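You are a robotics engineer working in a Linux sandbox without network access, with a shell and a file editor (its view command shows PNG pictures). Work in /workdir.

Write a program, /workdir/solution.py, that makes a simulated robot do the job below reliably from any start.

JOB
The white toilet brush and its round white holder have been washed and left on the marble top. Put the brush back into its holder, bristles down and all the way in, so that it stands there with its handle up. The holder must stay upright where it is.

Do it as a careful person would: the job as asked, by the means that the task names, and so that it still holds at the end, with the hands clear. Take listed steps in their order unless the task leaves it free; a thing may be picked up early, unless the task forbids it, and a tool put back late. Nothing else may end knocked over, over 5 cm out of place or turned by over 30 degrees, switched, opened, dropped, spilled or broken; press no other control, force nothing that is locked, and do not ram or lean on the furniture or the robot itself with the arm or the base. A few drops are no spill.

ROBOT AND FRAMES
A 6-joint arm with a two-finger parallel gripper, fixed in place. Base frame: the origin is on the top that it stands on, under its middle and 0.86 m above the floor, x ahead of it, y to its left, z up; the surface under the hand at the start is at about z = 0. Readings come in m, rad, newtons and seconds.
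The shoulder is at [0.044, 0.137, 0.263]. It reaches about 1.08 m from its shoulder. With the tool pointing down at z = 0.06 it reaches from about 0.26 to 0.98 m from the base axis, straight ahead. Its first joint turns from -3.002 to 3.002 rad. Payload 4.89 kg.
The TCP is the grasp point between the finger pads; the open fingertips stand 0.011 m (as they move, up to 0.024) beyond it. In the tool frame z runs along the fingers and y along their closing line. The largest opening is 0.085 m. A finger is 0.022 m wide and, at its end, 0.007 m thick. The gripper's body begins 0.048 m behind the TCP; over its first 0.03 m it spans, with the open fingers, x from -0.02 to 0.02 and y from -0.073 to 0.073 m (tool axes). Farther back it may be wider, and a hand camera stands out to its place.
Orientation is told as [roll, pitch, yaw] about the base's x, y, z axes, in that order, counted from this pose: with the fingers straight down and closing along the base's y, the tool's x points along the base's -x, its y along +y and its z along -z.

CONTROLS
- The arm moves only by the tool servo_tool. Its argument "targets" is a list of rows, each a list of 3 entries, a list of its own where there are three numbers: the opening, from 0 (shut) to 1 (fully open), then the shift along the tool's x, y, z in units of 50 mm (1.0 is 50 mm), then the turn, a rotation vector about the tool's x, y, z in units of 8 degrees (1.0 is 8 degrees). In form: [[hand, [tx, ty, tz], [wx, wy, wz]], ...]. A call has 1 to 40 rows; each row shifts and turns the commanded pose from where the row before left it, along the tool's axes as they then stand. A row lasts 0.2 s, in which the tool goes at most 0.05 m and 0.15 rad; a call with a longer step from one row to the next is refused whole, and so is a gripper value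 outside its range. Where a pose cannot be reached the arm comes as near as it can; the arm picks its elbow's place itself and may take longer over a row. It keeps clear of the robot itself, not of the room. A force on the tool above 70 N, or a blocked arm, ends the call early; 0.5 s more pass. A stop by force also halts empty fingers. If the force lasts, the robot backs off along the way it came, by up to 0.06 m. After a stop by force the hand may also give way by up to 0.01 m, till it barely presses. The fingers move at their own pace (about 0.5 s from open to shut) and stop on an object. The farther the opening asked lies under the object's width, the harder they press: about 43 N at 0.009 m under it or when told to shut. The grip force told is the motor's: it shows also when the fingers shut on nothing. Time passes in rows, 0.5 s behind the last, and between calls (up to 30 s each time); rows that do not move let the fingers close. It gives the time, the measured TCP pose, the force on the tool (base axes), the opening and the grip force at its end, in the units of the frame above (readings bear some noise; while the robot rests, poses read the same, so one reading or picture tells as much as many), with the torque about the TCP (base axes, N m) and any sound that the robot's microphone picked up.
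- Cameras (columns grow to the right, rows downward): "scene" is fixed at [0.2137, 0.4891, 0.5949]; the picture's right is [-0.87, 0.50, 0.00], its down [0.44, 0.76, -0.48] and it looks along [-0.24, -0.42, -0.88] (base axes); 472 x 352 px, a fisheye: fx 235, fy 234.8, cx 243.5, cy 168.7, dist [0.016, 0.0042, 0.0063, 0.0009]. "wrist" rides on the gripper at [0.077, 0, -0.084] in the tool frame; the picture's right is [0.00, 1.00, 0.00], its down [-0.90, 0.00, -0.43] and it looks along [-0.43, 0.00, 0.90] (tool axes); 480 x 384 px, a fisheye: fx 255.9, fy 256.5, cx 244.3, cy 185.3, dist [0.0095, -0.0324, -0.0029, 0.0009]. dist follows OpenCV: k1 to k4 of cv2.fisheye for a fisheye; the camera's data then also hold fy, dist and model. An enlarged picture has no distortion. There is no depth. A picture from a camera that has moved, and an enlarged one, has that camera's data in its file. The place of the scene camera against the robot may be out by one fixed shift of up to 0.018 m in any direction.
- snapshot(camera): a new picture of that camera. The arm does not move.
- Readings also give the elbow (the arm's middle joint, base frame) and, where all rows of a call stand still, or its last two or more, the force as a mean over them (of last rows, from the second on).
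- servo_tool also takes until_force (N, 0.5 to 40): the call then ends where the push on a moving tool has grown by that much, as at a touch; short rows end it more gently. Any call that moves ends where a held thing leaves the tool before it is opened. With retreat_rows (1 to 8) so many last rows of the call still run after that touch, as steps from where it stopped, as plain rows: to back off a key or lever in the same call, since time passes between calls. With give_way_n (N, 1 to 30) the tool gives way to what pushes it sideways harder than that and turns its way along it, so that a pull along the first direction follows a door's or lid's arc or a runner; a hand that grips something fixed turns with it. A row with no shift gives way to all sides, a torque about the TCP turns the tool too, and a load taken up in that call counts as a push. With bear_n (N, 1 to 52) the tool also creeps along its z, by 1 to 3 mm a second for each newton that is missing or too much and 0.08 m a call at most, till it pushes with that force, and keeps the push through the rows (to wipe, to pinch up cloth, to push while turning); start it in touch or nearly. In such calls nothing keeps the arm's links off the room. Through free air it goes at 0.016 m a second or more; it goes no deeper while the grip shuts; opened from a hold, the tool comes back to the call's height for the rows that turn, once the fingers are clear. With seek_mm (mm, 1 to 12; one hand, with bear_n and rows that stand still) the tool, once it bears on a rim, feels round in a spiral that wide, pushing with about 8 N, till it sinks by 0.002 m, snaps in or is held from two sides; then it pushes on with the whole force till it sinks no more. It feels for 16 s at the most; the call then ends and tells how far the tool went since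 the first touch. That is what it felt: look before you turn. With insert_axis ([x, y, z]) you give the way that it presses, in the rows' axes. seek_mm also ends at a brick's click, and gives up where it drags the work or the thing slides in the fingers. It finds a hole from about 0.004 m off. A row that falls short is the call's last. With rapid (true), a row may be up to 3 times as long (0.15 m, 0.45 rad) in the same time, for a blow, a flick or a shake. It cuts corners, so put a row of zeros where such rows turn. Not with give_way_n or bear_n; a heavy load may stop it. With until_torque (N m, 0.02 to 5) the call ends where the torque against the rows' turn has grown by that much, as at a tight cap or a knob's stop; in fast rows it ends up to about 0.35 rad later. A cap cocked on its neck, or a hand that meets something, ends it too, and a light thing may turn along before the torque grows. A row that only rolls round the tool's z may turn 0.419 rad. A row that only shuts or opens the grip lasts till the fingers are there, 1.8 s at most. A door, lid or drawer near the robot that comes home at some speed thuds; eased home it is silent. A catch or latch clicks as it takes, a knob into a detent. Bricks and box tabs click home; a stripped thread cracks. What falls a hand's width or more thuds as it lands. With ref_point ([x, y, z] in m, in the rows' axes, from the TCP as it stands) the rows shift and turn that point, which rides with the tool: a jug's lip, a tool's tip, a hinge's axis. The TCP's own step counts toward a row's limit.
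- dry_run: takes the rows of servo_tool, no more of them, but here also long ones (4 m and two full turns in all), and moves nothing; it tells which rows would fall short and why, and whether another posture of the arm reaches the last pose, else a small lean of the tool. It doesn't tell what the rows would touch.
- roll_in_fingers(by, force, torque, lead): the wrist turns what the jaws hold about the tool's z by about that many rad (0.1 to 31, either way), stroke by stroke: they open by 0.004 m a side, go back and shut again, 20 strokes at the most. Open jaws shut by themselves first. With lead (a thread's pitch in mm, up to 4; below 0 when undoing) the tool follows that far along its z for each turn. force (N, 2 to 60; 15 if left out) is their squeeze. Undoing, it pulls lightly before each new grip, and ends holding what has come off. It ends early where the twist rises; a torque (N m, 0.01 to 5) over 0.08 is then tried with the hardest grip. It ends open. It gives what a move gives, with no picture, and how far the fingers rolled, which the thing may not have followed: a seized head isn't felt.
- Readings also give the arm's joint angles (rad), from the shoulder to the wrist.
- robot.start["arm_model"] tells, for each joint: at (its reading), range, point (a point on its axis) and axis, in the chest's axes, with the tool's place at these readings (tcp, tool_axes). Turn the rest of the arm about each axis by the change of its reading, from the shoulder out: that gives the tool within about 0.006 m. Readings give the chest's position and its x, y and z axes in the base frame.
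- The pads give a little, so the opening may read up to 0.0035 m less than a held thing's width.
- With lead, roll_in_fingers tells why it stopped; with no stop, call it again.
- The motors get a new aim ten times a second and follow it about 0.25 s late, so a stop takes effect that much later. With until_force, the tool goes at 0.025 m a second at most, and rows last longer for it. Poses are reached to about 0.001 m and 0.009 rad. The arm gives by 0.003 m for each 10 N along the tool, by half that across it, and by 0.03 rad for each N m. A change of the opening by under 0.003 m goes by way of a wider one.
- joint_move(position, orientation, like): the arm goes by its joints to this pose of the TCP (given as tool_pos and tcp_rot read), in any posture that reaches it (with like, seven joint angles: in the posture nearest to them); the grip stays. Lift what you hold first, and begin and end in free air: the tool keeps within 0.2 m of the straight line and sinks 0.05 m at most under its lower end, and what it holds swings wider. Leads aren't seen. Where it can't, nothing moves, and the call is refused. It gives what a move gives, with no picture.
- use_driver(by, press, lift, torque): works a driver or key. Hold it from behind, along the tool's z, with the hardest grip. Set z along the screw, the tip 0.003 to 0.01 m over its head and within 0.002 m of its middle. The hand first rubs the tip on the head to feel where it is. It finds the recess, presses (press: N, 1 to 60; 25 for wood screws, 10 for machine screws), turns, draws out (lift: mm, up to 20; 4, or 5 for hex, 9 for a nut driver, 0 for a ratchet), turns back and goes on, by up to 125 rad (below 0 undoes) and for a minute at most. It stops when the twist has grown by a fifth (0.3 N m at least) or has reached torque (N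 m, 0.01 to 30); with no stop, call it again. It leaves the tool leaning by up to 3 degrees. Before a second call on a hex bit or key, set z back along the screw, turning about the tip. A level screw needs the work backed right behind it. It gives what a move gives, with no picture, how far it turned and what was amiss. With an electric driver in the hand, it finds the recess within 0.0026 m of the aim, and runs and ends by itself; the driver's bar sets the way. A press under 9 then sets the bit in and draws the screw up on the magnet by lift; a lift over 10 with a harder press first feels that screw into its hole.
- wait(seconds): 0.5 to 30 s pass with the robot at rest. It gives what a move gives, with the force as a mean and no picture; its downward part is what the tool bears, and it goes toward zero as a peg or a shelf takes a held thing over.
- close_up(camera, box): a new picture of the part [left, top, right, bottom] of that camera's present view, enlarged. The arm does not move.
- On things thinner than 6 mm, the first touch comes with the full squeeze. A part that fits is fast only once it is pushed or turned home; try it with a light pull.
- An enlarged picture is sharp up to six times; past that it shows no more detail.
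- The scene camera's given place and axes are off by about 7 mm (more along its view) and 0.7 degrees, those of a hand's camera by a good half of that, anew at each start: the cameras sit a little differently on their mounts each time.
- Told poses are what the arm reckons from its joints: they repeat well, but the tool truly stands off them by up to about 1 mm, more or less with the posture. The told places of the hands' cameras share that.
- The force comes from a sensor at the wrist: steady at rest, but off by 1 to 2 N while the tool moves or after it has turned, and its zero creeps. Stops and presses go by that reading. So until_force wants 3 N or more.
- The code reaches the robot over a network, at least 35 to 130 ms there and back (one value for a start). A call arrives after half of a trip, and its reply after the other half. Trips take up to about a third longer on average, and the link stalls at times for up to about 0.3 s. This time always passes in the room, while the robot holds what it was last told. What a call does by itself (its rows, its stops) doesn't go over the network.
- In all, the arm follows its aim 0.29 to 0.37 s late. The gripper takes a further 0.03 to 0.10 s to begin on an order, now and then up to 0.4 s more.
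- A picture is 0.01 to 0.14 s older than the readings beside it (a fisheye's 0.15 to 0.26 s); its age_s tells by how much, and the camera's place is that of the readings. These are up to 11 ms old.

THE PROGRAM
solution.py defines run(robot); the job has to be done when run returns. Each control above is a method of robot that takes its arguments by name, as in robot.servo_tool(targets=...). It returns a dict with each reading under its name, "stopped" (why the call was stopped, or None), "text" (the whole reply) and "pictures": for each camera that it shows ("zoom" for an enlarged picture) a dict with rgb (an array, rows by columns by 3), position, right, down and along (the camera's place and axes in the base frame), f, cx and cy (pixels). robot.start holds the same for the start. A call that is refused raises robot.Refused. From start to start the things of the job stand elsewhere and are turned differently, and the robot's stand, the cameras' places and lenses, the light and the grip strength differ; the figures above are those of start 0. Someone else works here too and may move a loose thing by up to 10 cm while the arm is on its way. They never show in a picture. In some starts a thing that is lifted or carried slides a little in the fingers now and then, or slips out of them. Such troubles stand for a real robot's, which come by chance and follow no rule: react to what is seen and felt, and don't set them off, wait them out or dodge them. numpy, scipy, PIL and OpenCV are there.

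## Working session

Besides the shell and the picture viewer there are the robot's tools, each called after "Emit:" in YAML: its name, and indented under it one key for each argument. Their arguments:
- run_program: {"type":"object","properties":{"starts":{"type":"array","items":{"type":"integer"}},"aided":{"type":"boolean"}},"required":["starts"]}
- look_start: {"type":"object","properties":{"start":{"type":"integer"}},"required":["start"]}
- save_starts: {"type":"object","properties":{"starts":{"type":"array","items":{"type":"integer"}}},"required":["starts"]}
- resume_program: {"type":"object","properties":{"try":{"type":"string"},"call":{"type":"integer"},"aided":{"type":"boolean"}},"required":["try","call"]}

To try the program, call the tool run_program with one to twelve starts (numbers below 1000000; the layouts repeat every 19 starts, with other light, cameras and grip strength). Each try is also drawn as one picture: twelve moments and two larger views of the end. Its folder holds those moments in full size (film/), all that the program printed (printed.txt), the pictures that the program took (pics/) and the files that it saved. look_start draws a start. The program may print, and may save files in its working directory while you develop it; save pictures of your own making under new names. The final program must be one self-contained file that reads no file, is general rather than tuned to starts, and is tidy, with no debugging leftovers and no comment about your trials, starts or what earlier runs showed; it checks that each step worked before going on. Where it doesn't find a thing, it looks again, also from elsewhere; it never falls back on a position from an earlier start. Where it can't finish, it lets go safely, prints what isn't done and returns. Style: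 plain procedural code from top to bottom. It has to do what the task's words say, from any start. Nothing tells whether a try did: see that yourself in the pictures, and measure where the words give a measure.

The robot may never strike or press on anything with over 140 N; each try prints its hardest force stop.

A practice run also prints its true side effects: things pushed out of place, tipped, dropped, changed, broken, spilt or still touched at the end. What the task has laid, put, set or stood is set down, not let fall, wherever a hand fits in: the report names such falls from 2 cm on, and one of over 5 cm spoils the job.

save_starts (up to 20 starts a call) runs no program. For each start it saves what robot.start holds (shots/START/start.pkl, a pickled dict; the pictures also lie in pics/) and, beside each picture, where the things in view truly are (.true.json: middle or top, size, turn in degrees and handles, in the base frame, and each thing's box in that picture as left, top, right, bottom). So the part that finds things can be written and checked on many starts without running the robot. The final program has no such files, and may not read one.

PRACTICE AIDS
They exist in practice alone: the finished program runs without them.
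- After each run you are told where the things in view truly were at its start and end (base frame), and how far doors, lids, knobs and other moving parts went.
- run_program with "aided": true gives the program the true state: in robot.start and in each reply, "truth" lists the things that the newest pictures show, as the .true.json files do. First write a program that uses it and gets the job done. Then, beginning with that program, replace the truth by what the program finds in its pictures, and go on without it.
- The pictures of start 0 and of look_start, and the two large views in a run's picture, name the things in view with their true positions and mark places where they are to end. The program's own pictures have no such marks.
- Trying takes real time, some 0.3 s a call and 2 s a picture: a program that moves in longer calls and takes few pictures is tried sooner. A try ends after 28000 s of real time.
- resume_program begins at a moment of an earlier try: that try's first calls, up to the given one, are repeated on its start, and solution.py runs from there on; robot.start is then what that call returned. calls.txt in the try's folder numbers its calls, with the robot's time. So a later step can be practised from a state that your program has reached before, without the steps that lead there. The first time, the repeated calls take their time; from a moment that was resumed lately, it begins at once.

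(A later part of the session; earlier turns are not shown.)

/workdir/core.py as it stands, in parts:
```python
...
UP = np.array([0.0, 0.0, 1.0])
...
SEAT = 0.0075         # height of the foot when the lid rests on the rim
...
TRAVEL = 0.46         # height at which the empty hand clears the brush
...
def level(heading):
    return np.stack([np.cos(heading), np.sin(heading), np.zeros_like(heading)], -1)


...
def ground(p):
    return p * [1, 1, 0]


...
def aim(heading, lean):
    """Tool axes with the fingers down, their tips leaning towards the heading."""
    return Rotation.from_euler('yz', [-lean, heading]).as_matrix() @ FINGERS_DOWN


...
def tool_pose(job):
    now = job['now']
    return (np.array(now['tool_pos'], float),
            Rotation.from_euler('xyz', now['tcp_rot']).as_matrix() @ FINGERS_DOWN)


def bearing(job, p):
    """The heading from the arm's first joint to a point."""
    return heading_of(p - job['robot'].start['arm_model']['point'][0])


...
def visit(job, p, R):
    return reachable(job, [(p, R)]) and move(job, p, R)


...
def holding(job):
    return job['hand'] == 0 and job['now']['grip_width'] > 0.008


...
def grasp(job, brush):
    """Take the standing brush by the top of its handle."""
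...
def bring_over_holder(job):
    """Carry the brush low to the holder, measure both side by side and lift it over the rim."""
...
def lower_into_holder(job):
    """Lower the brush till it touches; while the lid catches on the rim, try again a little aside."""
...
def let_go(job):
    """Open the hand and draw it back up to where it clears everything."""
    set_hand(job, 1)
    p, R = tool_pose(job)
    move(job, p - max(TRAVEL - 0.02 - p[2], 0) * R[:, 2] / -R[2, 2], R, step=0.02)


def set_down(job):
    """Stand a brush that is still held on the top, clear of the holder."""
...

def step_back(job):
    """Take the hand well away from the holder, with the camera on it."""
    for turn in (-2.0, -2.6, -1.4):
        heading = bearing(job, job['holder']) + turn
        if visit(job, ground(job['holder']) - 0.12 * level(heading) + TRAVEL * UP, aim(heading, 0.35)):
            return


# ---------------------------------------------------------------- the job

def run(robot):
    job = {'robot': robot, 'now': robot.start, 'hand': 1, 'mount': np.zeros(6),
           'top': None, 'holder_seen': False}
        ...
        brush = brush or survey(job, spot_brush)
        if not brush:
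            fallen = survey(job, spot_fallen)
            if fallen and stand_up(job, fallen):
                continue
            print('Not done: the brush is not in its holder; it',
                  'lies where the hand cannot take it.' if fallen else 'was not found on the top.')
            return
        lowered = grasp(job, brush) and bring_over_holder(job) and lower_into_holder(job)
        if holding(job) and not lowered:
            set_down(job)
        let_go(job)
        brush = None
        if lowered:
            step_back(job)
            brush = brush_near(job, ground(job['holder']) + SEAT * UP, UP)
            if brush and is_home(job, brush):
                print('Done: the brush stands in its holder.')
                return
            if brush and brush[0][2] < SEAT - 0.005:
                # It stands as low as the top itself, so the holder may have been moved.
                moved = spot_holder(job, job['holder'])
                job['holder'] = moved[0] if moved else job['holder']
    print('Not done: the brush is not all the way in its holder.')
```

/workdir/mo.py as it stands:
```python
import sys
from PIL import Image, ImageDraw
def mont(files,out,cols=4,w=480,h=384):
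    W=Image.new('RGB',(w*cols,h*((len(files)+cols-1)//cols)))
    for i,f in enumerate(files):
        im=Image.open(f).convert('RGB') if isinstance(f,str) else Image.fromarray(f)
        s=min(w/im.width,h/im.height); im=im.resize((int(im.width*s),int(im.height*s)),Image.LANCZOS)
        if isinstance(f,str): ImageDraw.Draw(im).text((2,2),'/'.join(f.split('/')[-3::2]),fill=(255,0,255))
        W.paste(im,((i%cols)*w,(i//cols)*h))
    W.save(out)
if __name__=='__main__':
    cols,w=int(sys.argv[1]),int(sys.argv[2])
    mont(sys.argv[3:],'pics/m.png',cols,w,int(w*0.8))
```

```bash
cd /workdir && python - <<'E'
s=open('core.py').read()
def rep(a,b):
    global s
    assert s.count(a)==1,(a,s.count(a)); s=s.replace(a,b)
rep('''        lowered = grasp(job, brush) and bring_over_holder(job) and lower_into_holder(job)
        if holding(job) and not lowered:
            set_down(job)
        let_go(job)
        brush = None
''','''
        taken = grasp(job, brush)
        lowered = taken and bring_over_holder(job) and lower_into_holder(job)
        if taken and not holding(job):
            print('The brush slipped out of the fingers; looking for it.')
        elif taken and not lowered:
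            print('The brush slid in the fingers or its way was not clear; standing it down.')
            set_down(job)
        let_go(job)

        brush = None
''')
rep('''            if brush and brush[0][2] < SEAT - 0.005:
''','''            print('The brush is not seen all the way in; trying again.')
            if brush and brush[0][2] < SEAT - 0.005:
''')
open('core.py','w').write(s)
E
grep -v "_say(" core.py > solution.py; cp solution.py final_v4.py; python -c "import solution"
```

```text
(no output)
```

Emit:
run_program:
  starts: [2026,2027,2028,2029,2030,2031,2032,38000,38001,38002,38003,38004]

```text
start 2026: the program ran to its end; ended at 125 s after 117 calls; force stops 0; side effects: none; picture: runs/030_start2026/film.png
truly, at the start (base frame, m): toilet brush middle [0.05, 0.839, 0.19], turned -160.0 degrees; toilet brush top [0.135, 0.458, 0.006], turned 15.0 degrees; toilet brush holder middle [0.135, 0.458, 0.068], turned 15.0 degrees
truly, at the end (base frame, m): toilet brush middle [0.135, 0.458, 0.198], turned 98.0 degrees; toilet brush holder middle [0.135, 0.458, 0.068], turned 15.0 degrees
truly, parts that move: glass spray trigger turns from 0 (shut) to 20 (open) degrees: -0 at the start, -0 to -0 on the way, -0 at the end; bathroom spray trigger turns from 0 (shut) to 20 (open) degrees: -0 at the start, -0 to -0 on the way, -0 at the end
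Done: the brush stands in its holder.

start 2027: the program ran to its end; ended at 122 s after 112 calls; force stops 0; side effects: none; picture: runs/030_start2027/film.png
truly, at the start (base frame, m): toilet brush middle [0.544, 0.479, 0.19], turned -175.0 degrees; toilet brush holder middle [0.284, 0.339, 0.068], turned -100.0 degrees
truly, at the end (base frame, m): toilet brush middle [0.285, 0.339, 0.198], turned -170.0 degrees; toilet brush holder middle [0.284, 0.339, 0.068], turned -100.0 degrees
Done: the brush stands in its holder.

start 2028: the program ran to its end; ended at 99 s after 81 calls; force stops 0; side effects: none; picture: runs/030_start2028/film.png
truly, at the start (base frame, m): toilet brush middle [0.566, 0.558, 0.19], turned 81.0 degrees; lid middle [0.495, -0.155, 0.202], turned -135.0 degrees; soap dispenser pump middle [0.339, -0.156, 0.158], slid to -0.0 (shut 0.0, open 0.013); bathroom spray trigger middle [0.659, 0.04, 0.225], turned to -0.0 degrees (shut 0.0, open 20.0); plastic cup middle [0.276, 0.007, 0.05], turned -135.0 degrees; bud vase middle [0.481, 0.014, 0.075], turned -135.0 degrees; sponge middle [0.354, 0.113, 0.016]; mouthwash bottle middle [0.495, -0.155, 0.107], turned -135.0 degrees; soap dispenser middle [0.332, -0.163, 0.069], turned -135.0 degrees; bathroom spray middle [0.643, 0.007, 0.135], turned -115.0 degrees; glass spray trigger middle [0.756, 0.149, 0.225], turned to -0.0 degrees (shut 0.0, open 20.0); toothbrush middle [0.626, 0.138, 0.008], turned -132.0 degrees; tooth glass middle [0.385, -0.286, 0.046], turned -135.0 degrees; glass spray middle [0.75, 0.113, 0.135], turned -100.0 degrees; toilet brush holder middle [0.33, 0.373, 0.068], turned 44.0 degrees
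truly, at the end (base frame, m): toilet brush middle [0.33, 0.372, 0.198], turned 88.0 degrees; toilet brush holder middle [0.33, 0.373, 0.068], turned 44.0 degrees
truly, parts that move: soap dispenser pump slides from 0 (shut) to 13 (open) mm: -0 at the start, -0 to -0 on the way, -0 at the end; bathroom spray trigger turns from 0 (shut) to 20 (open) degrees: -0 at the start, -0 to -0 on the way, -0 at the end; glass spray trigger turns from 0 (shut) to 20 (open) degrees: -0 at the start, -0 to -0 on the way, -0 at the end
Done: the brush stands in its holder.

start 2029: the program ran to its end; ended at 127 s after 112 calls; force stops 0; side effects: none; picture: runs/030_start2029/film.png
truly, at the start (base frame, m): toilet brush middle [0.036, 0.799, 0.19], turned -148.0 degrees; toilet brush top [-0.006, 0.461, 0.006], turned 46.0 degrees; bathroom spray trigger middle [0.488, 0.494, 0.225], turned to -0.0 degrees (shut 0.0, open 20.0); toilet brush holder middle [-0.006, 0.461, 0.068], turned 46.0 degrees; sponge middle [0.22, 0.33, 0.016]; bud vase middle [0.38, 0.35, 0.075], turned -90.0 degrees; toothbrush middle [0.395, 0.54, 0.008], turned -87.0 degrees; bathroom spray middle [0.5, 0.46, 0.135], turned -70.0 degrees; plastic cup middle [0.24, 0.2, 0.05], turned -90.0 degrees; glass spray middle [0.5, 0.61, 0.135], turned -55.0 degrees; lid middle [0.51, 0.24, 0.202], turned -90.0 degrees; squeegee middle [0.27, 0.75, 0.012], turned -90.0 degrees; soap dispenser pump middle [0.4, 0.13, 0.158], slid to -0.0 (shut 0.0, open 0.013)
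truly, at the end (base frame, m): toilet brush middle [-0.006, 0.461, 0.198], turned -141.0 degrees; toilet brush holder middle [-0.006, 0.461, 0.068], turned 46.0 degrees
truly, parts that move: bathroom spray trigger turns from 0 (shut) to 20 (open) degrees: -0 at the start, -0 to -0 on the way, -0 at the end; soap dispenser pump slides from 0 (shut) to 13 (open) mm: -0 at the start, -0 to -0 on the way, -0 at the end; glass spray trigger turns from 0 (shut) to 20 (open) degrees: -0 at the start, -0 to -0 on the way, -0 at the end
Done: the brush stands in its holder.

start 2030: the program ran to its end; ended at 163 s after 154 calls; force stops 0; side effects: none; picture: runs/030_start2030/film.png
truly, at the start (base frame, m): toilet brush middle [0.022, 0.628, 0.19], turned -21.0 degrees; bathroom spray trigger middle [0.488, 0.444, 0.225], turned to -0.0 degrees (shut 0.0, open 20.0); body butter jar middle [0.47, 0.37, 0.625], turned -90.0 degrees; lid middle [0.47, 0.37, 0.648], turned -90.0 degrees; bathroom spray middle [0.5, 0.41, 0.135], turned -70.0 degrees; bud vase middle [0.38, 0.3, 0.075], turned -90.0 degrees; sponge middle [0.22, 0.28, 0.016]; soap dispenser pump middle [0.4, 0.08, 0.158], slid to -0.0 (shut 0.0, open 0.013); glass spray middle [0.5, 0.56, 0.135], turned -55.0 degrees; body lotion pump bottle middle [0.49, 0.5, 0.689], turned -90.0 degrees; plastic cup middle [0.24, 0.15, 0.05], turned -90.0 degrees; toothbrush middle [0.395, 0.49, 0.008], turned -87.0 degrees; mouthwash bottle middle [0.51, 0.19, 0.107], turned -90.0 degrees; toilet brush holder middle [-0.009, 0.347, 0.068], turned -12.0 degrees
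truly, at the end (base frame, m): toilet brush middle [-0.009, 0.347, 0.198], turned -14.0 degrees; toilet brush holder middle [-0.009, 0.347, 0.068], turned -12.0 degrees
truly, parts that move: bathroom spray trigger turns from 0 (shut) to 20 (open) degrees: -0 at the start, -0 to -0 on the way, -0 at the end; soap dispenser pump slides from 0 (shut) to 13 (open) mm: -0 at the start, -0 to -0 on the way, -0 at the end
The brush slid in the fingers or its way was not clear; standing it down.
Done: the brush stands in its holder.

start 2031: the program ran to its end; ended at 122 s after 114 calls; force stops 0; side effects: none; picture: runs/030_start2031/film.png
truly, at the start (base frame, m): toilet brush middle [0.491, 0.416, 0.19], turned 120.0 degrees; toilet brush holder middle [0.292, 0.182, 0.068], turned -26.0 degrees
truly, at the end (base frame, m): toilet brush middle [0.292, 0.181, 0.198], turned 116.0 degrees; toilet brush holder middle [0.292, 0.182, 0.068], turned -26.0 degrees
truly, parts that move: bathroom spray trigger turns from 0 (shut) to 20 (open) degrees: -0 at the start, -0 to -0 on the way, -0 at the end
The brush slid in the fingers or its way was not clear; standing it down.
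The brush slid in the fingers or its way was not clear; standing it down.
Done: the brush stands in its holder.

start 2032: the program ran to its end; ended at 188 s after 162 calls; force stops 0; side effects: none; picture: runs/030_start2032/film.png
truly, at the start (base frame, m): toilet brush middle [0.64, 0.615, 0.19], turned -64.0 degrees; toilet brush holder middle [0.3, 0.374, 0.068], turned -160.0 degrees
truly, at the end (base frame, m): toilet brush middle [0.3, 0.374, 0.198], turned -132.0 degrees; toilet brush holder middle [0.3, 0.374, 0.068], turned -160.0 degrees
The brush slid in the fingers or its way was not clear; standing it down.
The brush slid in the fingers or its way was not clear; standing it down.
Done: the brush stands in its holder.

start 38000: the program ran to its end; ended at 119 s after 110 calls; force stops 0; side effects: none; picture: runs/030_start38000/film.png
truly, at the start (base frame, m): toilet brush middle [0.485, 0.393, 0.19], turned -149.0 degrees; toilet brush top [0.238, 0.224, 0.006], turned 81.0 degrees; toilet brush holder middle [0.238, 0.224, 0.068], turned 81.0 degrees; glass spray trigger middle [0.756, 0.079, 0.225], turned to -0.0 degrees (shut 0.0, open 20.0); bathroom spray trigger middle [0.659, -0.03, 0.225], turned to -0.0 degrees (shut 0.0, open 20.0); sponge middle [0.354, 0.042, 0.016]
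truly, at the end (base frame, m): toilet brush middle [0.239, 0.224, 0.198], turned -137.0 degrees; toilet brush holder middle [0.238, 0.224, 0.068], turned 81.0 degrees
truly, parts that move: glass spray trigger turns from 0 (shut) to 20 (open) degrees: -0 at the start, -0 to -0 on the way, -0 at the end; bathroom spray trigger turns from 0 (shut) to 20 (open) degrees: -0 at the start, -0 to -0 on the way, -0 at the end
Done: the brush stands in its holder.

start 38001: the program ran to its end; ended at 74 s after 72 calls; force stops 0; side effects: none; picture: runs/030_start38001/film.png
truly, at the start (base frame, m): toilet brush middle [0.053, 0.59, 0.19], turned -176.0 degrees
truly, at the end (base frame, m): toilet brush middle [0.022, 0.433, 0.198], turned -171.0 degrees; toilet brush holder middle [0.022, 0.433, 0.068], turned 167.0 degrees
Done: the brush stands in its holder.

start 38002: the program ran to its end; ended at 105 s after 104 calls; force stops 0; side effects: none; picture: runs/030_start38002/film.png
truly, at the start (base frame, m): toilet brush middle [0.028, 0.73, 0.19], turned -125.0 degrees; toilet brush top [0.154, 0.589, 0.006], turned 160.0 degrees; soap dispenser pump middle [0.4, 0.18, 0.158], slid to -0.0 (shut 0.0, open 0.013); lid middle [0.51, 0.29, 0.202], turned -90.0 degrees; plastic cup middle [0.24, 0.25, 0.05], turned -90.0 degrees; soap dispenser middle [0.4, 0.17, 0.069], turned -90.0 degrees; bud vase middle [0.38, 0.4, 0.075], turned -90.0 degrees; mouthwash bottle middle [0.51, 0.29, 0.107], turned -90.0 degrees; sponge middle [0.22, 0.38, 0.016]; bathroom spray trigger middle [0.487, 0.544, 0.225], turned to -0.0 degrees (shut 0.0, open 20.0); bathroom spray middle [0.5, 0.51, 0.135], turned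 -70.0 degrees; tooth glass middle [0.525, 0.12, 0.046], turned -90.0 degrees
truly, at the end (base frame, m): toilet brush middle [0.154, 0.589, 0.198], turned -135.0 degrees; toilet brush holder middle [0.154, 0.589, 0.068], turned 160.0 degrees
truly, parts that move: soap dispenser pump slides from 0 (shut) to 13 (open) mm: -0 at the start, -0 to -0 on the way, -0 at the end; bathroom spray trigger turns from 0 (shut) to 20 (open) degrees: -0 at the start, -0 to -0 on the way, -0 at the end; glass spray trigger turns from 0 (shut) to 20 (open) degrees: -0 at the start, -0 to -0 on the way, -0 at the end
The brush slid in the fingers or its way was not clear; standing it down.
Done: the brush stands in its holder.

start 38003: the program ran to its end; ended at 84 s after 72 calls; force stops 0; side effects: none; picture: runs/030_start38003/film.png
truly, at the start (base frame, m): toilet brush middle [0.032, 0.804, 0.19], turned 44.0 degrees; toilet brush holder middle [-0.001, 0.484, 0.068], turned -74.0 degrees
truly, at the end (base frame, m): toilet brush middle [-0.001, 0.484, 0.198], turned 49.0 degrees; toilet brush holder middle [-0.001, 0.484, 0.068], turned -74.0 degrees
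Done: the brush stands in its holder.

start 38004: the program ran to its end; ended at 139 s after 136 calls; force stops 0; side effects: none; picture: runs/030_start38004/film.png
truly, at the start (base frame, m): toilet brush middle [0.021, 0.696, 0.19], turned 159.0 degrees; toilet brush top [0.144, 0.518, 0.006], turned -44.0 degrees; toilet brush holder middle [0.144, 0.518, 0.068], turned -44.0 degrees; sponge middle [0.22, 0.38, 0.016]; bud vase middle [0.38, 0.4, 0.075], turned -90.0 degrees; toothbrush middle [0.395, 0.59, 0.008], turned -87.0 degrees; bathroom spray middle [0.5, 0.51, 0.135], turned -70.0 degrees; glass spray middle [0.5, 0.66, 0.135], turned -55.0 degrees; plastic cup middle [0.24, 0.25, 0.05], turned -90.0 degrees; squeegee middle [0.27, 0.8, 0.012], turned -90.0 degrees; lid middle [0.51, 0.29, 0.202], turned -90.0 degrees; soap dispenser pump middle [0.4, 0.18, 0.158], slid to -0.0 (shut 0.0, open 0.013); body butter jar middle [0.47, 0.47, 0.625], turned -90.0 degrees; mouthwash bottle middle [0.51, 0.29, 0.107], turned -90.0 degrees; measuring jug middle [0.48, 0.83, 0.073], turned -30.0 degrees; lid middle [0.47, 0.47, 0.648], turned -90.0 degrees
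truly, at the end (base frame, m): toilet brush middle [0.144, 0.518, 0.198], turned 142.0 degrees; toilet brush top [0.144, 0.518, 0.006], turned -44.0 degrees; toilet brush holder middle [0.144, 0.518, 0.068], turned -44.0 degrees
truly, parts that move: soap dispenser pump slides from 0 (shut) to 13 (open) mm: -0 at the start, -0 to -0 on the way, -0 at the end; bathroom spray trigger turns from 0 (shut) to 20 (open) degrees: -0 at the start, -0 to -0 on the way, -0 at the end; glass spray trigger turns from 0 (shut) to 20 (open) degrees: -0 at the start, -0 to -0 on the way, -0 at the end
The brush slid in the fingers or its way was not clear; standing it down.
Done: the brush stands in its holder.
```

View /workdir/runs/030_start2030/film.png

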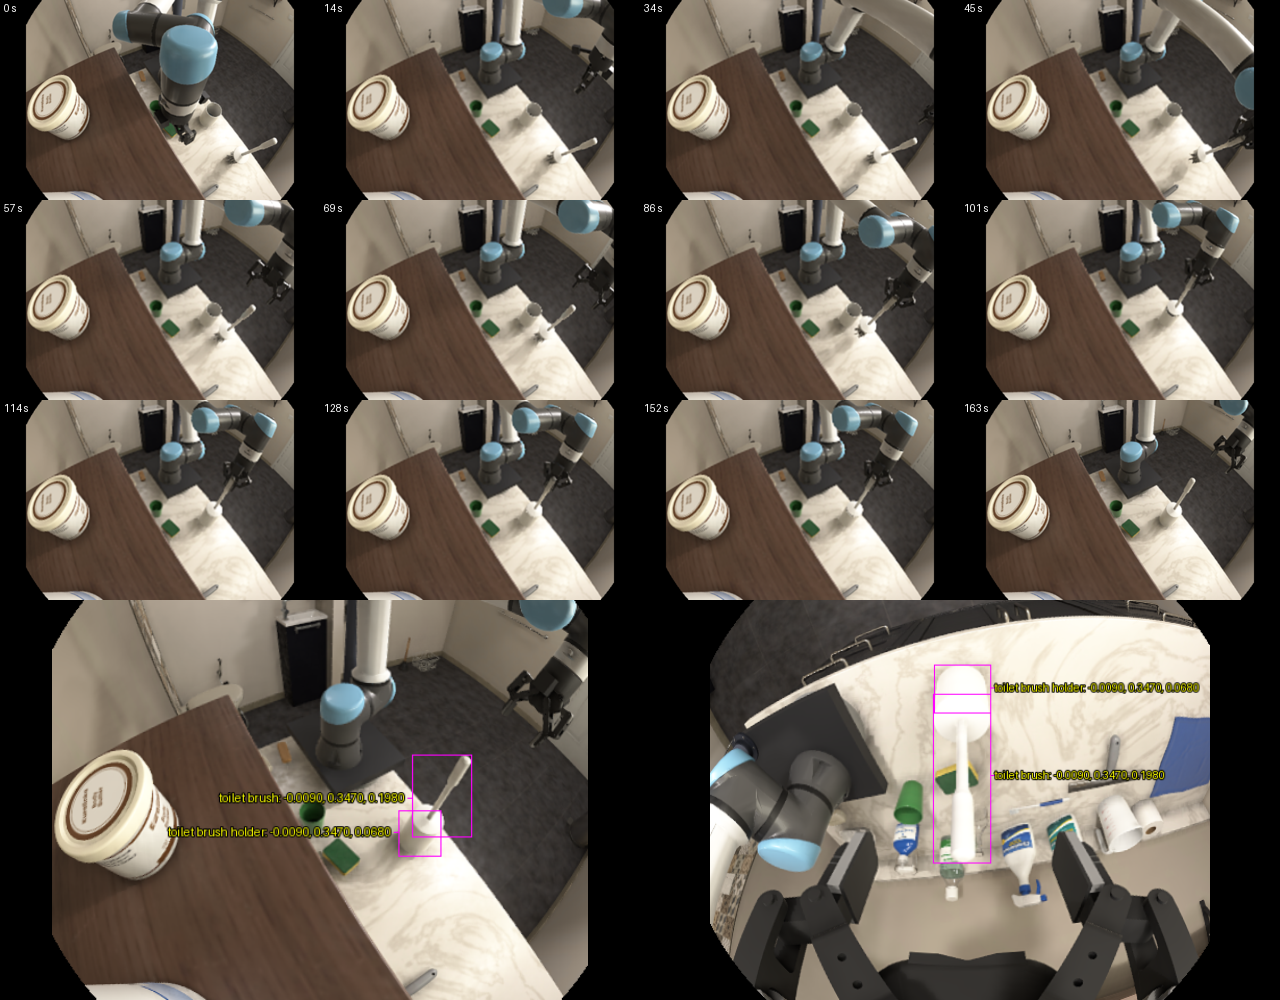

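Emit:
run_program:
  starts: [38005,38006,38007,38008,38009,38010,38011,570012,570013,570014,570015,570016]

```text
start 38005: the program ran to its end; ended at 126 s after 112 calls; force stops 0; side effects: none; picture: runs/031_start38005/film.png
truly, at the start (base frame, m): toilet brush middle [0.062, 0.783, 0.19], turned 112.0 degrees; toilet brush top [0.019, 0.537, 0.006], turned 150.0 degrees; toilet brush holder middle [0.019, 0.537, 0.068], turned 150.0 degrees; sponge middle [0.22, 0.33, 0.016]; bud vase middle [0.38, 0.35, 0.075], turned -90.0 degrees; plastic cup middle [0.24, 0.2, 0.05], turned -90.0 degrees; toothbrush middle [0.395, 0.54, 0.008], turned -87.0 degrees; bathroom spray middle [0.5, 0.46, 0.135], turned -70.0 degrees; glass spray middle [0.5, 0.61, 0.135], turned -55.0 degrees; squeegee middle [0.27, 0.75, 0.012], turned -90.0 degrees; soap dispenser pump middle [0.4, 0.13, 0.158], slid to -0.0 (shut 0.0, open 0.013)
truly, at the end (base frame, m): toilet brush middle [0.019, 0.537, 0.198], turned 117.0 degrees; toilet brush holder middle [0.019, 0.537, 0.068], turned 150.0 degrees
truly, parts that move: soap dispenser pump slides from 0 (shut) to 13 (open) mm: -0 at the start, -0 to -0 on the way, -0 at the end; bathroom spray trigger turns from 0 (shut) to 20 (open) degrees: -0 at the start, -0 to -0 on the way, -0 at the end; glass spray trigger turns from 0 (shut) to 20 (open) degrees: -0 at the start, -0 to -0 on the way, -0 at the end
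Done: the brush stands in its holder.

start 38006: the program ran to its end; ended at 303 s after 358 calls; force stops 0; side effects: none; picture: runs/031_start38006/film.png
truly, at the start (base frame, m): toilet brush middle [0.046, 0.771, 0.19], turned -108.0 degrees; toilet brush top [0.055, 0.37, 0.006], turned 74.0 degrees; glass spray trigger middle [0.479, 0.59, 0.225], turned to -0.0 degrees (shut 0.0, open 20.0); bathroom spray trigger middle [0.488, 0.444, 0.225], turned to -0.0 degrees (shut 0.0, open 20.0); body butter jar middle [0.47, 0.37, 0.625], turned -90.0 degrees; glass spray middle [0.5, 0.56, 0.135], turned -55.0 degrees; toilet brush holder middle [0.055, 0.37, 0.068], turned 74.0 degrees; lid middle [0.47, 0.37, 0.648], turned -90.0 degrees; body lotion pump bottle middle [0.49, 0.5, 0.689], turned -90.0 degrees; bathroom spray middle [0.5, 0.41, 0.135], turned -70.0 degrees; toothbrush middle [0.395, 0.49, 0.008], turned -87.0 degrees; squeegee middle [0.27, 0.7, 0.012], turned -90.0 degrees; bud vase middle [0.38, 0.3, 0.075], turned -90.0 degrees; sponge middle [0.22, 0.28, 0.016]; measuring jug middle [0.48, 0.73, 0.073], turned -30.0 degrees
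truly, at the end (base frame, m): toilet brush middle [0.055, 0.37, 0.198], turned 124.0 degrees; toilet brush top [0.055, 0.37, 0.006], turned 74.0 degrees; toilet brush holder middle [0.055, 0.37, 0.068], turned 74.0 degrees
truly, parts that move: glass spray trigger turns from 0 (shut) to 20 (open) degrees: -0 at the start, -0 to -0 on the way, -0 at the end; bathroom spray trigger turns from 0 (shut) to 20 (open) degrees: -0 at the start, -0 to -0 on the way, -0 at the end
The brush slid in the fingers or its way was not clear; standing it down.
The brush slid in the fingers or its way was not clear; standing it down.
The brush slid in the fingers or its way was not clear; standing it down.
The brush slid in the fingers or its way was not clear; standing it down.
The brush slid in the fingers or its way was not clear; standing it down.
The brush slid in the fingers or its way was not clear; standing it down.
The brush slid in the fingers or its way was not clear; standing it down.
Done: the brush stands in its holder.

start 38007: the program ran to its end; ended at 74 s after 72 calls; force stops 0; side effects: none; picture: runs/031_start38007/film.png
truly, at the start (base frame, m): toilet brush middle [0.523, 0.453, 0.19], turned 153.0 degrees; toilet brush top [0.361, 0.388, 0.006], turned -25.0 degrees; toilet brush holder middle [0.361, 0.388, 0.068], turned -25.0 degrees; bathroom spray trigger middle [0.694, 0.005, 0.225], turned to -0.0 degrees (shut 0.0, open 20.0); sponge middle [0.389, 0.078, 0.016]; toothbrush middle [0.661, 0.103, 0.008], turned -132.0 degrees; body butter jar middle [0.629, -0.035, 0.625], turned -135.0 degrees; bud vase middle [0.516, -0.021, 0.075], turned -135.0 degrees; squeegee middle [0.721, 0.339, 0.012], turned -135.0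 degrees; bathroom spray middle [0.679, -0.028, 0.135], turned -115.0 degrees; glass spray middle [0.785, 0.078, 0.135], turned -100.0 degrees
truly, at the end (base frame, m): toilet brush middle [0.361, 0.388, 0.198], turned 161.0 degrees; toilet brush holder middle [0.361, 0.388, 0.068], turned -25.0 degrees
truly, parts that move: bathroom spray trigger turns from 0 (shut) to 20 (open) degrees: -0 at the start, -0 to -0 on the way, -0 at the end; glass spray trigger turns from 0 (shut) to 20 (open) degrees: -0 at the start, -0 to -0 on the way, -0 at the end
Done: the brush stands in its holder.

start 38008: the program ran to its end; ended at 85 s after 88 calls; force stops 0; side effects: none; picture: runs/031_start38008/film.png
truly, at the start (base frame, m): toilet brush middle [0.07, 0.689, 0.19], turned 154.0 degrees; toilet brush top [0.134, 0.497, 0.006], turned 83.0 degrees; soap dispenser pump middle [0.4, 0.13, 0.158], slid to -0.0 (shut 0.0, open 0.013); lid middle [0.51, 0.24, 0.202], turned -90.0 degrees; plastic cup middle [0.24, 0.2, 0.05], turned -90.0 degrees; soap dispenser middle [0.4, 0.12, 0.069], turned -90.0 degrees; mouthwash bottle middle [0.51, 0.24, 0.107], turned -90.0 degrees; bathroom spray trigger middle [0.488, 0.494, 0.225], turned to -0.0 degrees (shut 0.0, open 20.0); bud vase middle [0.38, 0.35, 0.075], turned -90.0 degrees; body butter jar middle [0.47, 0.42, 0.625], turned -90.0 degrees; sponge middle [0.22, 0.33, 0.016]; bathroom spray middle [0.5, 0.46, 0.135], turned -70.0 degrees; tooth glass middle [0.525, 0.07, 0.046], turned -90.0 degrees; toilet brush holder middle [0.134, 0.497, 0.068], turned 83.0 degrees
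truly, at the end (base frame, m): toilet brush middle [0.134, 0.497, 0.198], turned 146.0 degrees; toilet brush holder middle [0.134, 0.497, 0.068], turned 83.0 degrees
truly, parts that move: soap dispenser pump slides from 0 (shut) to 13 (open) mm: -0 at the start, -0 to -0 on the way, -0 at the end; bathroom spray trigger turns from 0 (shut) to 20 (open) degrees: -0 at the start, -0 to -0 on the way, -0 at the end; glass spray trigger turns from 0 (shut) to 20 (open) degrees: -0 at the start, -0 to -0 on the way, -0 at the end
Done: the brush stands in its holder.

start 38009: the program ran to its end; ended at 98 s after 90 calls; force stops 0; side effects: none; picture: runs/031_start38009/film.png
truly, at the start (base frame, m): toilet brush middle [0.754, 0.022, 0.19], turned 105.0 degrees; toilet brush top [0.385, 0.026, 0.006], turned 67.0 degrees; toilet brush holder middle [0.385, 0.026, 0.068], turned 67.0 degrees; sponge middle [0.38, -0.17, 0.016]; plastic cup middle [0.25, -0.19, 0.05], turned -180.0 degrees; bathroom spray trigger middle [0.544, -0.437, 0.225], turned to -0.0 degrees (shut 0.0, open 20.0); bud vase middle [0.4, -0.33, 0.075], turned -180.0 degrees; soap dispenser pump middle [0.18, -0.35, 0.158], slid to -0.0 (shut 0.0, open 0.013); lid middle [0.29, -0.46, 0.202], turned -180.0 degrees; body butter jar middle [0.47, -0.42, 0.625], turned -180.0 degrees; lid middle [0.47, -0.42, 0.648], turned -180.0 degrees; bathroom spray middle [0.51, -0.45, 0.135], turned -160.0 degrees
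truly, at the end (base frame, m): toilet brush middle [0.385, 0.026, 0.198], turned 108.0 degrees; toilet brush holder middle [0.385, 0.026, 0.068], turned 67.0 degrees
truly, parts that move: bathroom spray trigger turns from 0 (shut) to 20 (open) degrees: -0 at the start, -0 to -0 on the way, -0 at the end; soap dispenser pump slides from 0 (shut) to 13 (open) mm: -0 at the start, -0 to -0 on the way, -0 at the end
Done: the brush stands in its holder.

start 38010: the program ran to its end; ended at 93 s after 92 calls; force stops 0; side effects: none; picture: runs/031_start38010/film.png
truly, at the start (base frame, m): toilet brush middle [0.502, 0.512, 0.19], turned -119.0 degrees; toilet brush holder middle [0.349, 0.4, 0.068], turned 129.0 degrees; sponge middle [0.354, 0.113, 0.016]; plastic cup middle [0.276, 0.007, 0.05], turned -135.0 degrees; bud vase middle [0.481, 0.014, 0.075], turned -135.0 degrees; bathroom spray trigger middle [0.659, 0.04, 0.225], turned to -0.0 degrees (shut 0.0, open 20.0); toothbrush middle [0.626, 0.138, 0.008], turned -132.0 degrees; glass spray trigger middle [0.756, 0.149, 0.225], turned to -0.0 degrees (shut 0.0, open 20.0)
truly, at the end (base frame, m): toilet brush middle [0.35, 0.4, 0.198], turned -113.0 degrees; toilet brush holder middle [0.349, 0.4, 0.068], turned 129.0 degrees
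truly, parts that move: bathroom spray trigger turns from 0 (shut) to 20 (open) degrees: -0 at the start, -0 to -0 on the way, -0 at the end; glass spray trigger turns from 0 (shut) to 20 (open) degrees: -0 at the start, -0 to -0 on the way, -0 at the end
Done: the brush stands in its holder.

start 38011: the program ran to its end; ended at 81 s after 72 calls; force stops 0; side effects: none; picture: runs/031_start38011/film.png
truly, at the start (base frame, m): toilet brush middle [0.027, 0.731, 0.19], turned 23.0 degrees; toilet brush holder middle [0.053, 0.441, 0.068], turned 179.0 degrees
truly, at the end (base frame, m): toilet brush middle [0.053, 0.441, 0.198], turned 22.0 degrees; toilet brush holder middle [0.053, 0.441, 0.068], turned 179.0 degrees
Done: the brush stands in its holder.

start 570012: the program ran to its end; ended at 124 s after 117 calls; force stops 0; side effects: none; picture: runs/031_start570012/film.png
truly, at the start (base frame, m): toilet brush middle [0.05, 0.839, 0.19], turned -160.0 degrees; toilet brush top [0.135, 0.458, 0.006], turned 15.0 degrees; toilet brush holder middle [0.135, 0.458, 0.068], turned 15.0 degrees
truly, at the end (base frame, m): toilet brush middle [0.135, 0.458, 0.198], turned 99.0 degrees; toilet brush holder middle [0.135, 0.458, 0.068], turned 15.0 degrees
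truly, parts that move: bathroom spray trigger turns from 0 (shut) to 20 (open) degrees: -0 at the start, -0 to -0 on the way, -0 at the end; glass spray trigger turns from 0 (shut) to 20 (open) degrees: -0 at the start, -0 to -0 on the way, -0 at the end
Done: the brush stands in its holder.

start 570013: the program ran to its end; ended at 85 s after 78 calls; force stops 0; side effects: none; picture: runs/031_start570013/film.png
truly, at the start (base frame, m): toilet brush middle [0.544, 0.479, 0.19], turned -175.0 degrees; sponge middle [0.354, 0.042, 0.016]; toilet brush holder middle [0.284, 0.339, 0.068], turned -100.0 degrees; toothbrush middle [0.626, 0.067, 0.008], turned -132.0 degrees; bud vase middle [0.481, -0.057, 0.075], turned -135.0 degrees; bathroom spray middle [0.643, -0.064, 0.135], turned -115.0 degrees; glass spray middle [0.75, 0.042, 0.135], turned -100.0 degrees; body butter jar middle [0.594, -0.071, 0.625], turned -135.0 degrees; squeegee middle [0.686, 0.304, 0.012], turned -135.0 degrees; lid middle [0.594, -0.071, 0.648], turned -135.0 degrees; plastic cup middle [0.276, -0.064, 0.05], turned -135.0 degrees; lid middle [0.495, -0.226, 0.202], turned -135.0 degrees; soap box middle [0.799, 0.12, 0.617], turned -130.0 degrees; body lotion pump bottle middle [0.7, 0.007, 0.689], turned -135.0 degrees
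truly, at the end (base frame, m): toilet brush middle [0.285, 0.339, 0.198], turned -163.0 degrees; toilet brush holder middle [0.284, 0.339, 0.068], turned -100.0 degrees
truly, parts that move: bathroom spray trigger turns from 0 (shut) to 20 (open) degrees: -0 at the start, -0 to -0 on the way, -0 at the end; glass spray trigger turns from 0 (shut) to 20 (open) degrees: -0 at the start, -0 to -0 on the way, -0 at the end
Done: the brush stands in its holder.

start 570014: the program ran to its end; ended at 128 s after 112 calls; force stops 0; side effects: none; picture: runs/031_start570014/film.png
truly, at the start (base frame, m): toilet brush middle [0.566, 0.558, 0.19], turned 81.0 degrees; toilet brush top [0.33, 0.373, 0.006], turned 44.0 degrees; toilet brush holder middle [0.33, 0.373, 0.068], turned 44.0 degrees; glass spray trigger middle [0.756, 0.149, 0.225], turned to -0.0 degrees (shut 0.0, open 20.0); bathroom spray trigger middle [0.659, 0.04, 0.225], turned to -0.0 degrees (shut 0.0, open 20.0); squeegee middle [0.686, 0.375, 0.012], turned -135.0 degrees; sponge middle [0.354, 0.113, 0.016]; toothbrush middle [0.626, 0.138, 0.008], turned -132.0 degrees; soap box middle [0.799, 0.191, 0.617], turned -130.0 degrees
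truly, at the end (base frame, m): toilet brush middle [0.33, 0.373, 0.198], turned 84.0 degrees; toilet brush holder middle [0.33, 0.373, 0.068], turned 44.0 degrees
truly, parts that move: glass spray trigger turns from 0 (shut) to 20 (open) degrees: -0 at the start, -0 to -0 on the way, -0 at the end; bathroom spray trigger turns from 0 (shut) to 20 (open) degrees: -0 at the start, -0 to -0 on the way, -0 at the end
Done: the brush stands in its holder.

start 570015: the program ran to its end; ended at 135 s after 112 calls; force stops 0; side effects: none; picture: runs/031_start570015/film.png
truly, at the start (base frame, m): toilet brush middle [0.036, 0.799, 0.19], turned -148.0 degrees; toilet brush holder middle [-0.006, 0.461, 0.068], turned 46.0 degrees
truly, at the end (base frame, m): toilet brush middle [-0.006, 0.461, 0.198], turned -141.0 degrees; toilet brush holder middle [-0.006, 0.461, 0.068], turned 46.0 degrees
Done: the brush stands in its holder.

start 570016: the program ran to its end; ended at 132 s after 116 calls; force stops 0; side effects: none; picture: runs/031_start570016/film.png
truly, at the start (base frame, m): toilet brush middle [0.022, 0.628, 0.19], turned -21.0 degrees; toilet brush holder middle [-0.009, 0.347, 0.068], turned -12.0 degrees
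truly, at the end (base frame, m): toilet brush middle [-0.009, 0.347, 0.198], turned -14.0 degrees; toilet brush holder middle [-0.009, 0.347, 0.068], turned -12.0 degrees
Done: the brush stands in its holder.
```

```bash
cd /workdir && cat core.py dbg.py > solution.py; awk '{print $4}' runs/031_start38006/calls.txt | uniq -c | awk '{printf "%s%s ",substr($2,1,1),$1}' | cut -c1-700; echo; ls runs/031_start38006/pics | head -3; ls runs/031_start38006/pics | wc -l
```

```text
s1 s1 d1 s1 s1 d1 s1 c2 d1 s1 c2 d1 s1 c2 d1 s1 c2 d1 s1 c2 d1 s1 c3 d12 s1 c2 s2 c2 s2 c2 s1 w1 s2 d1 s1 c3 d12 s1 c2 s2 c2 s1 d12 s1 c5 s2 c2 s2 c2 s1 w1 s2 d1 s1 c3 d12 s1 c2 s2 c2 s2 c2 s1 c2 s2 d1 s1 c3 d11 s1 c2 s2 c2 s2 c2 s1 c4 s1 c2 s2 d1 s1 c5 d1 s1 c3 d11 s1 c2 s2 c2 s2 c2 s1 w1 s2 d1 s1 c5 d1 s1 c3 d11 s1 c2 s2 c2 s2 c2 s2 d1 s1 c5 d1 s1 c3 d11 s1 c2 s2 c2 s2 c2 s1 w1 s2 d1 s1 c5 d1 s1 c3 d11 s1 c2 s2 c2 s2 c2 s1 c4 s1 c4 s1 c2 s3 c2 s3 w1 c2 s2 d1 s1 c2 

000_scene.json
000_scene.png
000_wrist.json
274
```

Emit:
run_program:
  starts: [38006]
  aided: true

```text
start 38006: the program ran to its end; ended at 86 s after 83 calls; force stops 0; side effects: none; picture: runs/032_start38006/film.png
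truly, at the start (base frame, m): toilet brush middle [0.046, 0.771, 0.19], turned -108.0 degrees; toilet brush top [0.055, 0.37, 0.006], turned 74.0 degrees; glass spray trigger middle [0.479, 0.59, 0.225], turned to -0.0 degrees (shut 0.0, open 20.0); bathroom spray trigger middle [0.488, 0.444, 0.225], turned to -0.0 degrees (shut 0.0, open 20.0); body butter jar middle [0.47, 0.37, 0.625], turned -90.0 degrees; glass spray middle [0.5, 0.56, 0.135], turned -55.0 degrees; toilet brush holder middle [0.055, 0.37, 0.068], turned 74.0 degrees; lid middle [0.47, 0.37, 0.648], turned -90.0 degrees; body lotion pump bottle middle [0.49, 0.5, 0.689], turned -90.0 degrees; bathroom spray middle [0.5, 0.41, 0.135], turned -70.0 degrees; toothbrush middle [0.395, 0.49, 0.008], turned -87.0 degrees; squeegee middle [0.27, 0.7, 0.012], turned -90.0 degrees; bud vase middle [0.38, 0.3, 0.075], turned -90.0 degrees; sponge middle [0.22, 0.28, 0.016]; measuring jug middle [0.48, 0.73, 0.073], turned -30.0 degrees
truly, at the end (base frame, m): toilet brush middle [0.055, 0.37, 0.198], turned 127.0 degrees; toilet brush top [0.055, 0.37, 0.006], turned 74.0 degrees; toilet brush holder middle [0.055, 0.37, 0.068], turned 74.0 degrees
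truly, parts that move: glass spray trigger turns from 0 (shut) to 20 (open) degrees: -0 at the start, -0 to -0 on the way, -0 at the end; bathroom spray trigger turns from 0 (shut) to 20 (open) degrees: -0 at the start, -0 to -0 on the way, -0 at the end
Done: the brush stands in its holder.
```

```bash
cd /workdir && cp final_v4.py solution.py; python sm.py runs/032_*
```

```text
start38006 GT T8 |
```

```bash
cd /workdir && python - <<'E'
import glob,re
from mo import mont
from PIL import Image
import numpy as np
C=[l.split()[3] for l in open('runs/031_start38006/calls.txt') if re.match(r'\d+ [\d.]+ s',l)]
Z=sorted(glob.glob('runs/031_start38006/pics/*zoom*.png')); idx=[i for i,c in enumerate(C) if c=='close_up']
print(len(Z),len(idx))
s=''.join(c[0] for c in C)
I=[]
for m in re.finditer(r'cc(sw|s)?ssd',s):
    k=idx.index(m.start()); print(k,Z[k]); I.append(np.array(Image.open(Z[k]).convert('RGB'))[:,140:340])
mont(I,'pics/m.png',8,150,360)
E
cmp solution.py final_v4.py && echo same
```

```text
133 133
17 runs/031_start38006/pics/058_zoom.png
33 runs/031_start38006/pics/120_zoom.png
44 runs/031_start38006/pics/161_zoom.png
59 runs/031_start38006/pics/201_zoom.png
73 runs/031_start38006/pics/240_zoom.png
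87 runs/031_start38006/pics/281_zoom.png
101 runs/031_start38006/pics/319_zoom.png
129 runs/031_start38006/pics/385_zoom.png
same
```

View /workdir/pics/m.png

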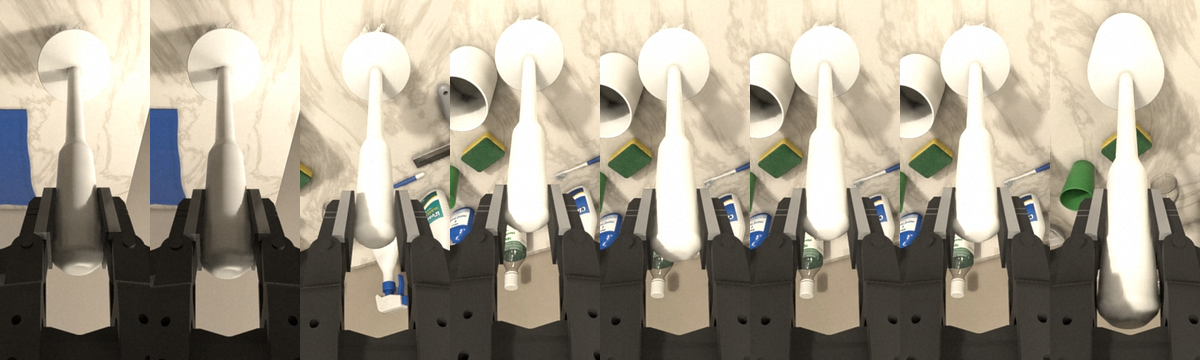

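```bash
cd /workdir && python - <<'E'
import glob,re
from mo import mont
from PIL import Image
import numpy as np
I=[];P=[]
for d in sorted(glob.glob('runs/030_*')+glob.glob('runs/031_*')):
    C=[l.split()[3] for l in open(d+'/calls.txt') if re.match(r'\d+ [\d.]+ s',l)]
    Z=sorted(glob.glob(d+'/pics/*zoom*.png')); idx=[i for i,c in enumerate(C) if c=='close_up']
    s=''.join(c[0] for c in C)
    P.append(len(re.search(r'((ccsss)+)(cc)?ssdscc$',s.replace('w','')).group(1))//5-1)
    n=open(d+'/printed.txt').read().count('slid in')
    if '38006' not in d:
        for m in list(re.finditer(r'cc(sw|s)?ssd',s))[:n]:
            I.append(np.array(Image.open(Z[idx.index(m.start())]).convert('RGB'))[:,140:340])
print(P,len(I),sum(p==8 for p in P),sum(p>1 for p in P))
mont(I,'pics/m.png',7,150,360)
E
cmp solution.py runs/031_start38006/solution.py && echo final-is-tested; grep -n "#" solution.py | grep -v -- "-----" | cut -c1-130
```

```text
final-is-tested
17:# Rounded rings, as (radius, height, radius of the rounding), in metres.
21:# Shaft, shoulder and grip, as (low end, its radius, high end, its radius, points).
26:GRIP_AT = 0.342       # where the fingers take the handle, from the foot
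27:SHAFT_AT = 0.17       # where they take a brush that has fallen over, near its balance
28:SEAT = 0.0075         # height of the foot when the lid rests on the rim
29:CARRY = 0.04          # height of the foot on the way over the top
30:OVER_RIM = 0.16       # height of the foot on the way over the rim
31:BESIDE = 0.115        # distance from the holder at which the brush is raised
32:HOVER = 0.1           # distance from which the fingers go down to the handle
33:TRAVEL = 0.46         # height at which the empty hand clears the brush
221:# An outline is (points, outward normals) as seen from an eye. Places may come in batches.
409:    # The fingers hide the grip's edges, but they also keep it at its distance from the camera.
495:    # To first order each view's error is linear in the mount's shift and turn.
687:    # The last joint turns by way of the middle of its range and keeps off its ends.
694:        # The hand ends level and out over the front edge; the bristle end sags a little in the fingers.
779:                # It stands as low as the top itself, so the holder may have been moved.Traceback (most recent call last):
  File "<stdin>", line 10, in <module>
AttributeError: 'NoneType' object has no attribute 'group'
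```

View /workdir/pics/m.png

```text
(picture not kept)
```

```bash
cd /workdir && python - <<'E'
import glob,re
from mo import mont
from PIL import Image
import numpy as np
I=[];P=[]
for d in sorted(glob.glob('runs/030_*')+glob.glob('runs/031_*')):
    C=[l.split()[3] for l in open(d+'/calls.txt') if re.match(r'\d+ [\d.]+ s',l)]
    Z=sorted(glob.glob(d+'/pics/*zoom*.png')); idx=[i for i,c in enumerate(C) if c=='close_up']
    s=''.join(c[0] for c in C)
    m=re.search(r'((ccsss)+)(cc)?ssd+sc+$',s.replace('w',''))
    if m: P.append(len(m.group(1))//5-1)
    else: print(d,s[-40:])
    n=open(d+'/printed.txt').read().count('slid in')
    if '38006' not in d:
        for m in list(re.finditer(r'cc(sw|s)?ssd',s))[:n]:
            I.append(np.array(Image.open(Z[idx.index(m.start())]).convert('RGB'))[:,140:340])
print(P,len(I),sum(p==8 for p in P),sum(p>1 for p in P))
mont(I,'pics/m2.png',7,150,360)
E
```

```text
runs/030_start38000 sswccssswccssswccssswccssswccssswssdddcc
[8, 8, 1, 8, 8, 1, 8, 1, 3, 1, 8, 8, 1, 1, 1, 4, 2, 1, 8, 2, 8, 8, 8] 7 11 15
```

View /workdir/pics/m2.png

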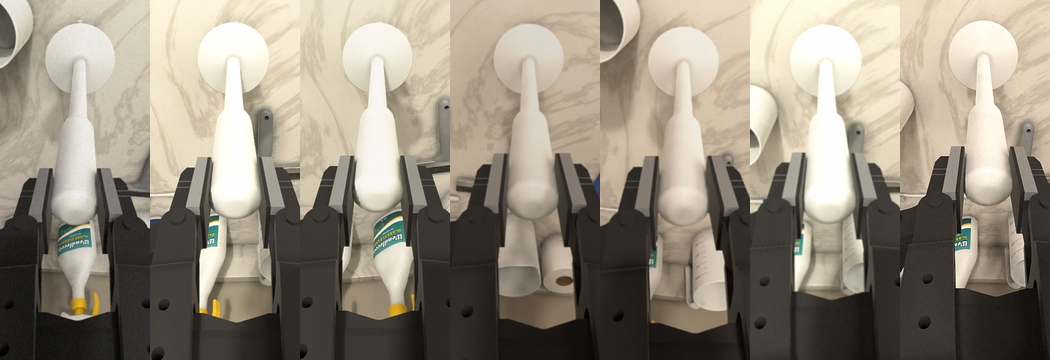

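```bash
cd /workdir && python - <<'E'
s=open('core.py').read()
a=s.index("def step_back"); b=s.index("# ---------------------------------------------------------------- the job")
s=s[:a]+'''def step_back(job):
    """Take the hand well away from the holder, with the camera on it."""
    holder, outward = ground(job['holder']), bearing(job, job['holder'])
    poses = [(holder - 0.12 * level(outward + turn) + TRAVEL * UP, aim(outward + turn, 0.35))
             for turn in (-2.0, -2.6, -1.4)]
    poses += [(holder + out * level(outward) + (TRAVEL + 0.05) * UP, tool_pose(job)[1]) for out in (0.1, 0.0)]
    for pose in poses:
        if visit(job, *pose):
            return


'''+s[b:]
open('core.py','w').write(s)
E
grep -v "_say(" core.py > final_v5.py; sed 's/for pose in poses:$/for pose in poses[3:]:/' core.py | cat - dbg.py > solution.py; diff <(cat core.py dbg.py) solution.py
```

```text
733c733
<     for pose in poses:
---
>     for pose in poses[3:]:
```

Emit:
run_program:
  starts: [38000]
  aided: true

```text
start 38000: the program ran to its end; ended at 121 s after 109 calls; force stops 0; side effects: none; picture: runs/033_start38000/film.png
truly, at the start (base frame, m): toilet brush middle [0.485, 0.393, 0.19], turned -149.0 degrees; toilet brush top [0.238, 0.224, 0.006], turned 81.0 degrees; toilet brush holder middle [0.238, 0.224, 0.068], turned 81.0 degrees; glass spray trigger middle [0.756, 0.079, 0.225], turned to -0.0 degrees (shut 0.0, open 20.0); bathroom spray trigger middle [0.659, -0.03, 0.225], turned to -0.0 degrees (shut 0.0, open 20.0); sponge middle [0.354, 0.042, 0.016]
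truly, at the end (base frame, m): toilet brush middle [0.239, 0.224, 0.198], turned -138.0 degrees
truly, parts that move: glass spray trigger turns from 0 (shut) to 20 (open) degrees: -0 at the start, -0 to -0 on the way, -0 at the end; bathroom spray trigger turns from 0 (shut) to 20 (open) degrees: -0 at the start, -0 to -0 on the way, -0 at the end
Done: the brush stands in its holder.
```

```bash
cd /workdir && cp final_v5.py solution.py; python -c "import solution"; tail -5 runs/033_*/out.txt | cut -c1-160; python - <<'E'
import pickle,glob
print(pickle.load(open(glob.glob('runs/033_*/log.pkl')[0],'rb'))[-1]['now']['tool_pos'])
E
```

```text
120.8 step_back None
      agr 0.67 pic 45
      fit [0.7874, 0.6214] pic 46
      agr 0.69 pic 46
120.8 fit_brush ([0.2387, 0.2237, 0.0067] [-0.0025, -0.0024, 1.0]) {'brush': ([0.239, 0.224, 0.198], 0), 'brush holder': ([0.238, 0.224, 0.068], 0)}
[0.2995, 0.3029, 0.5104]
```

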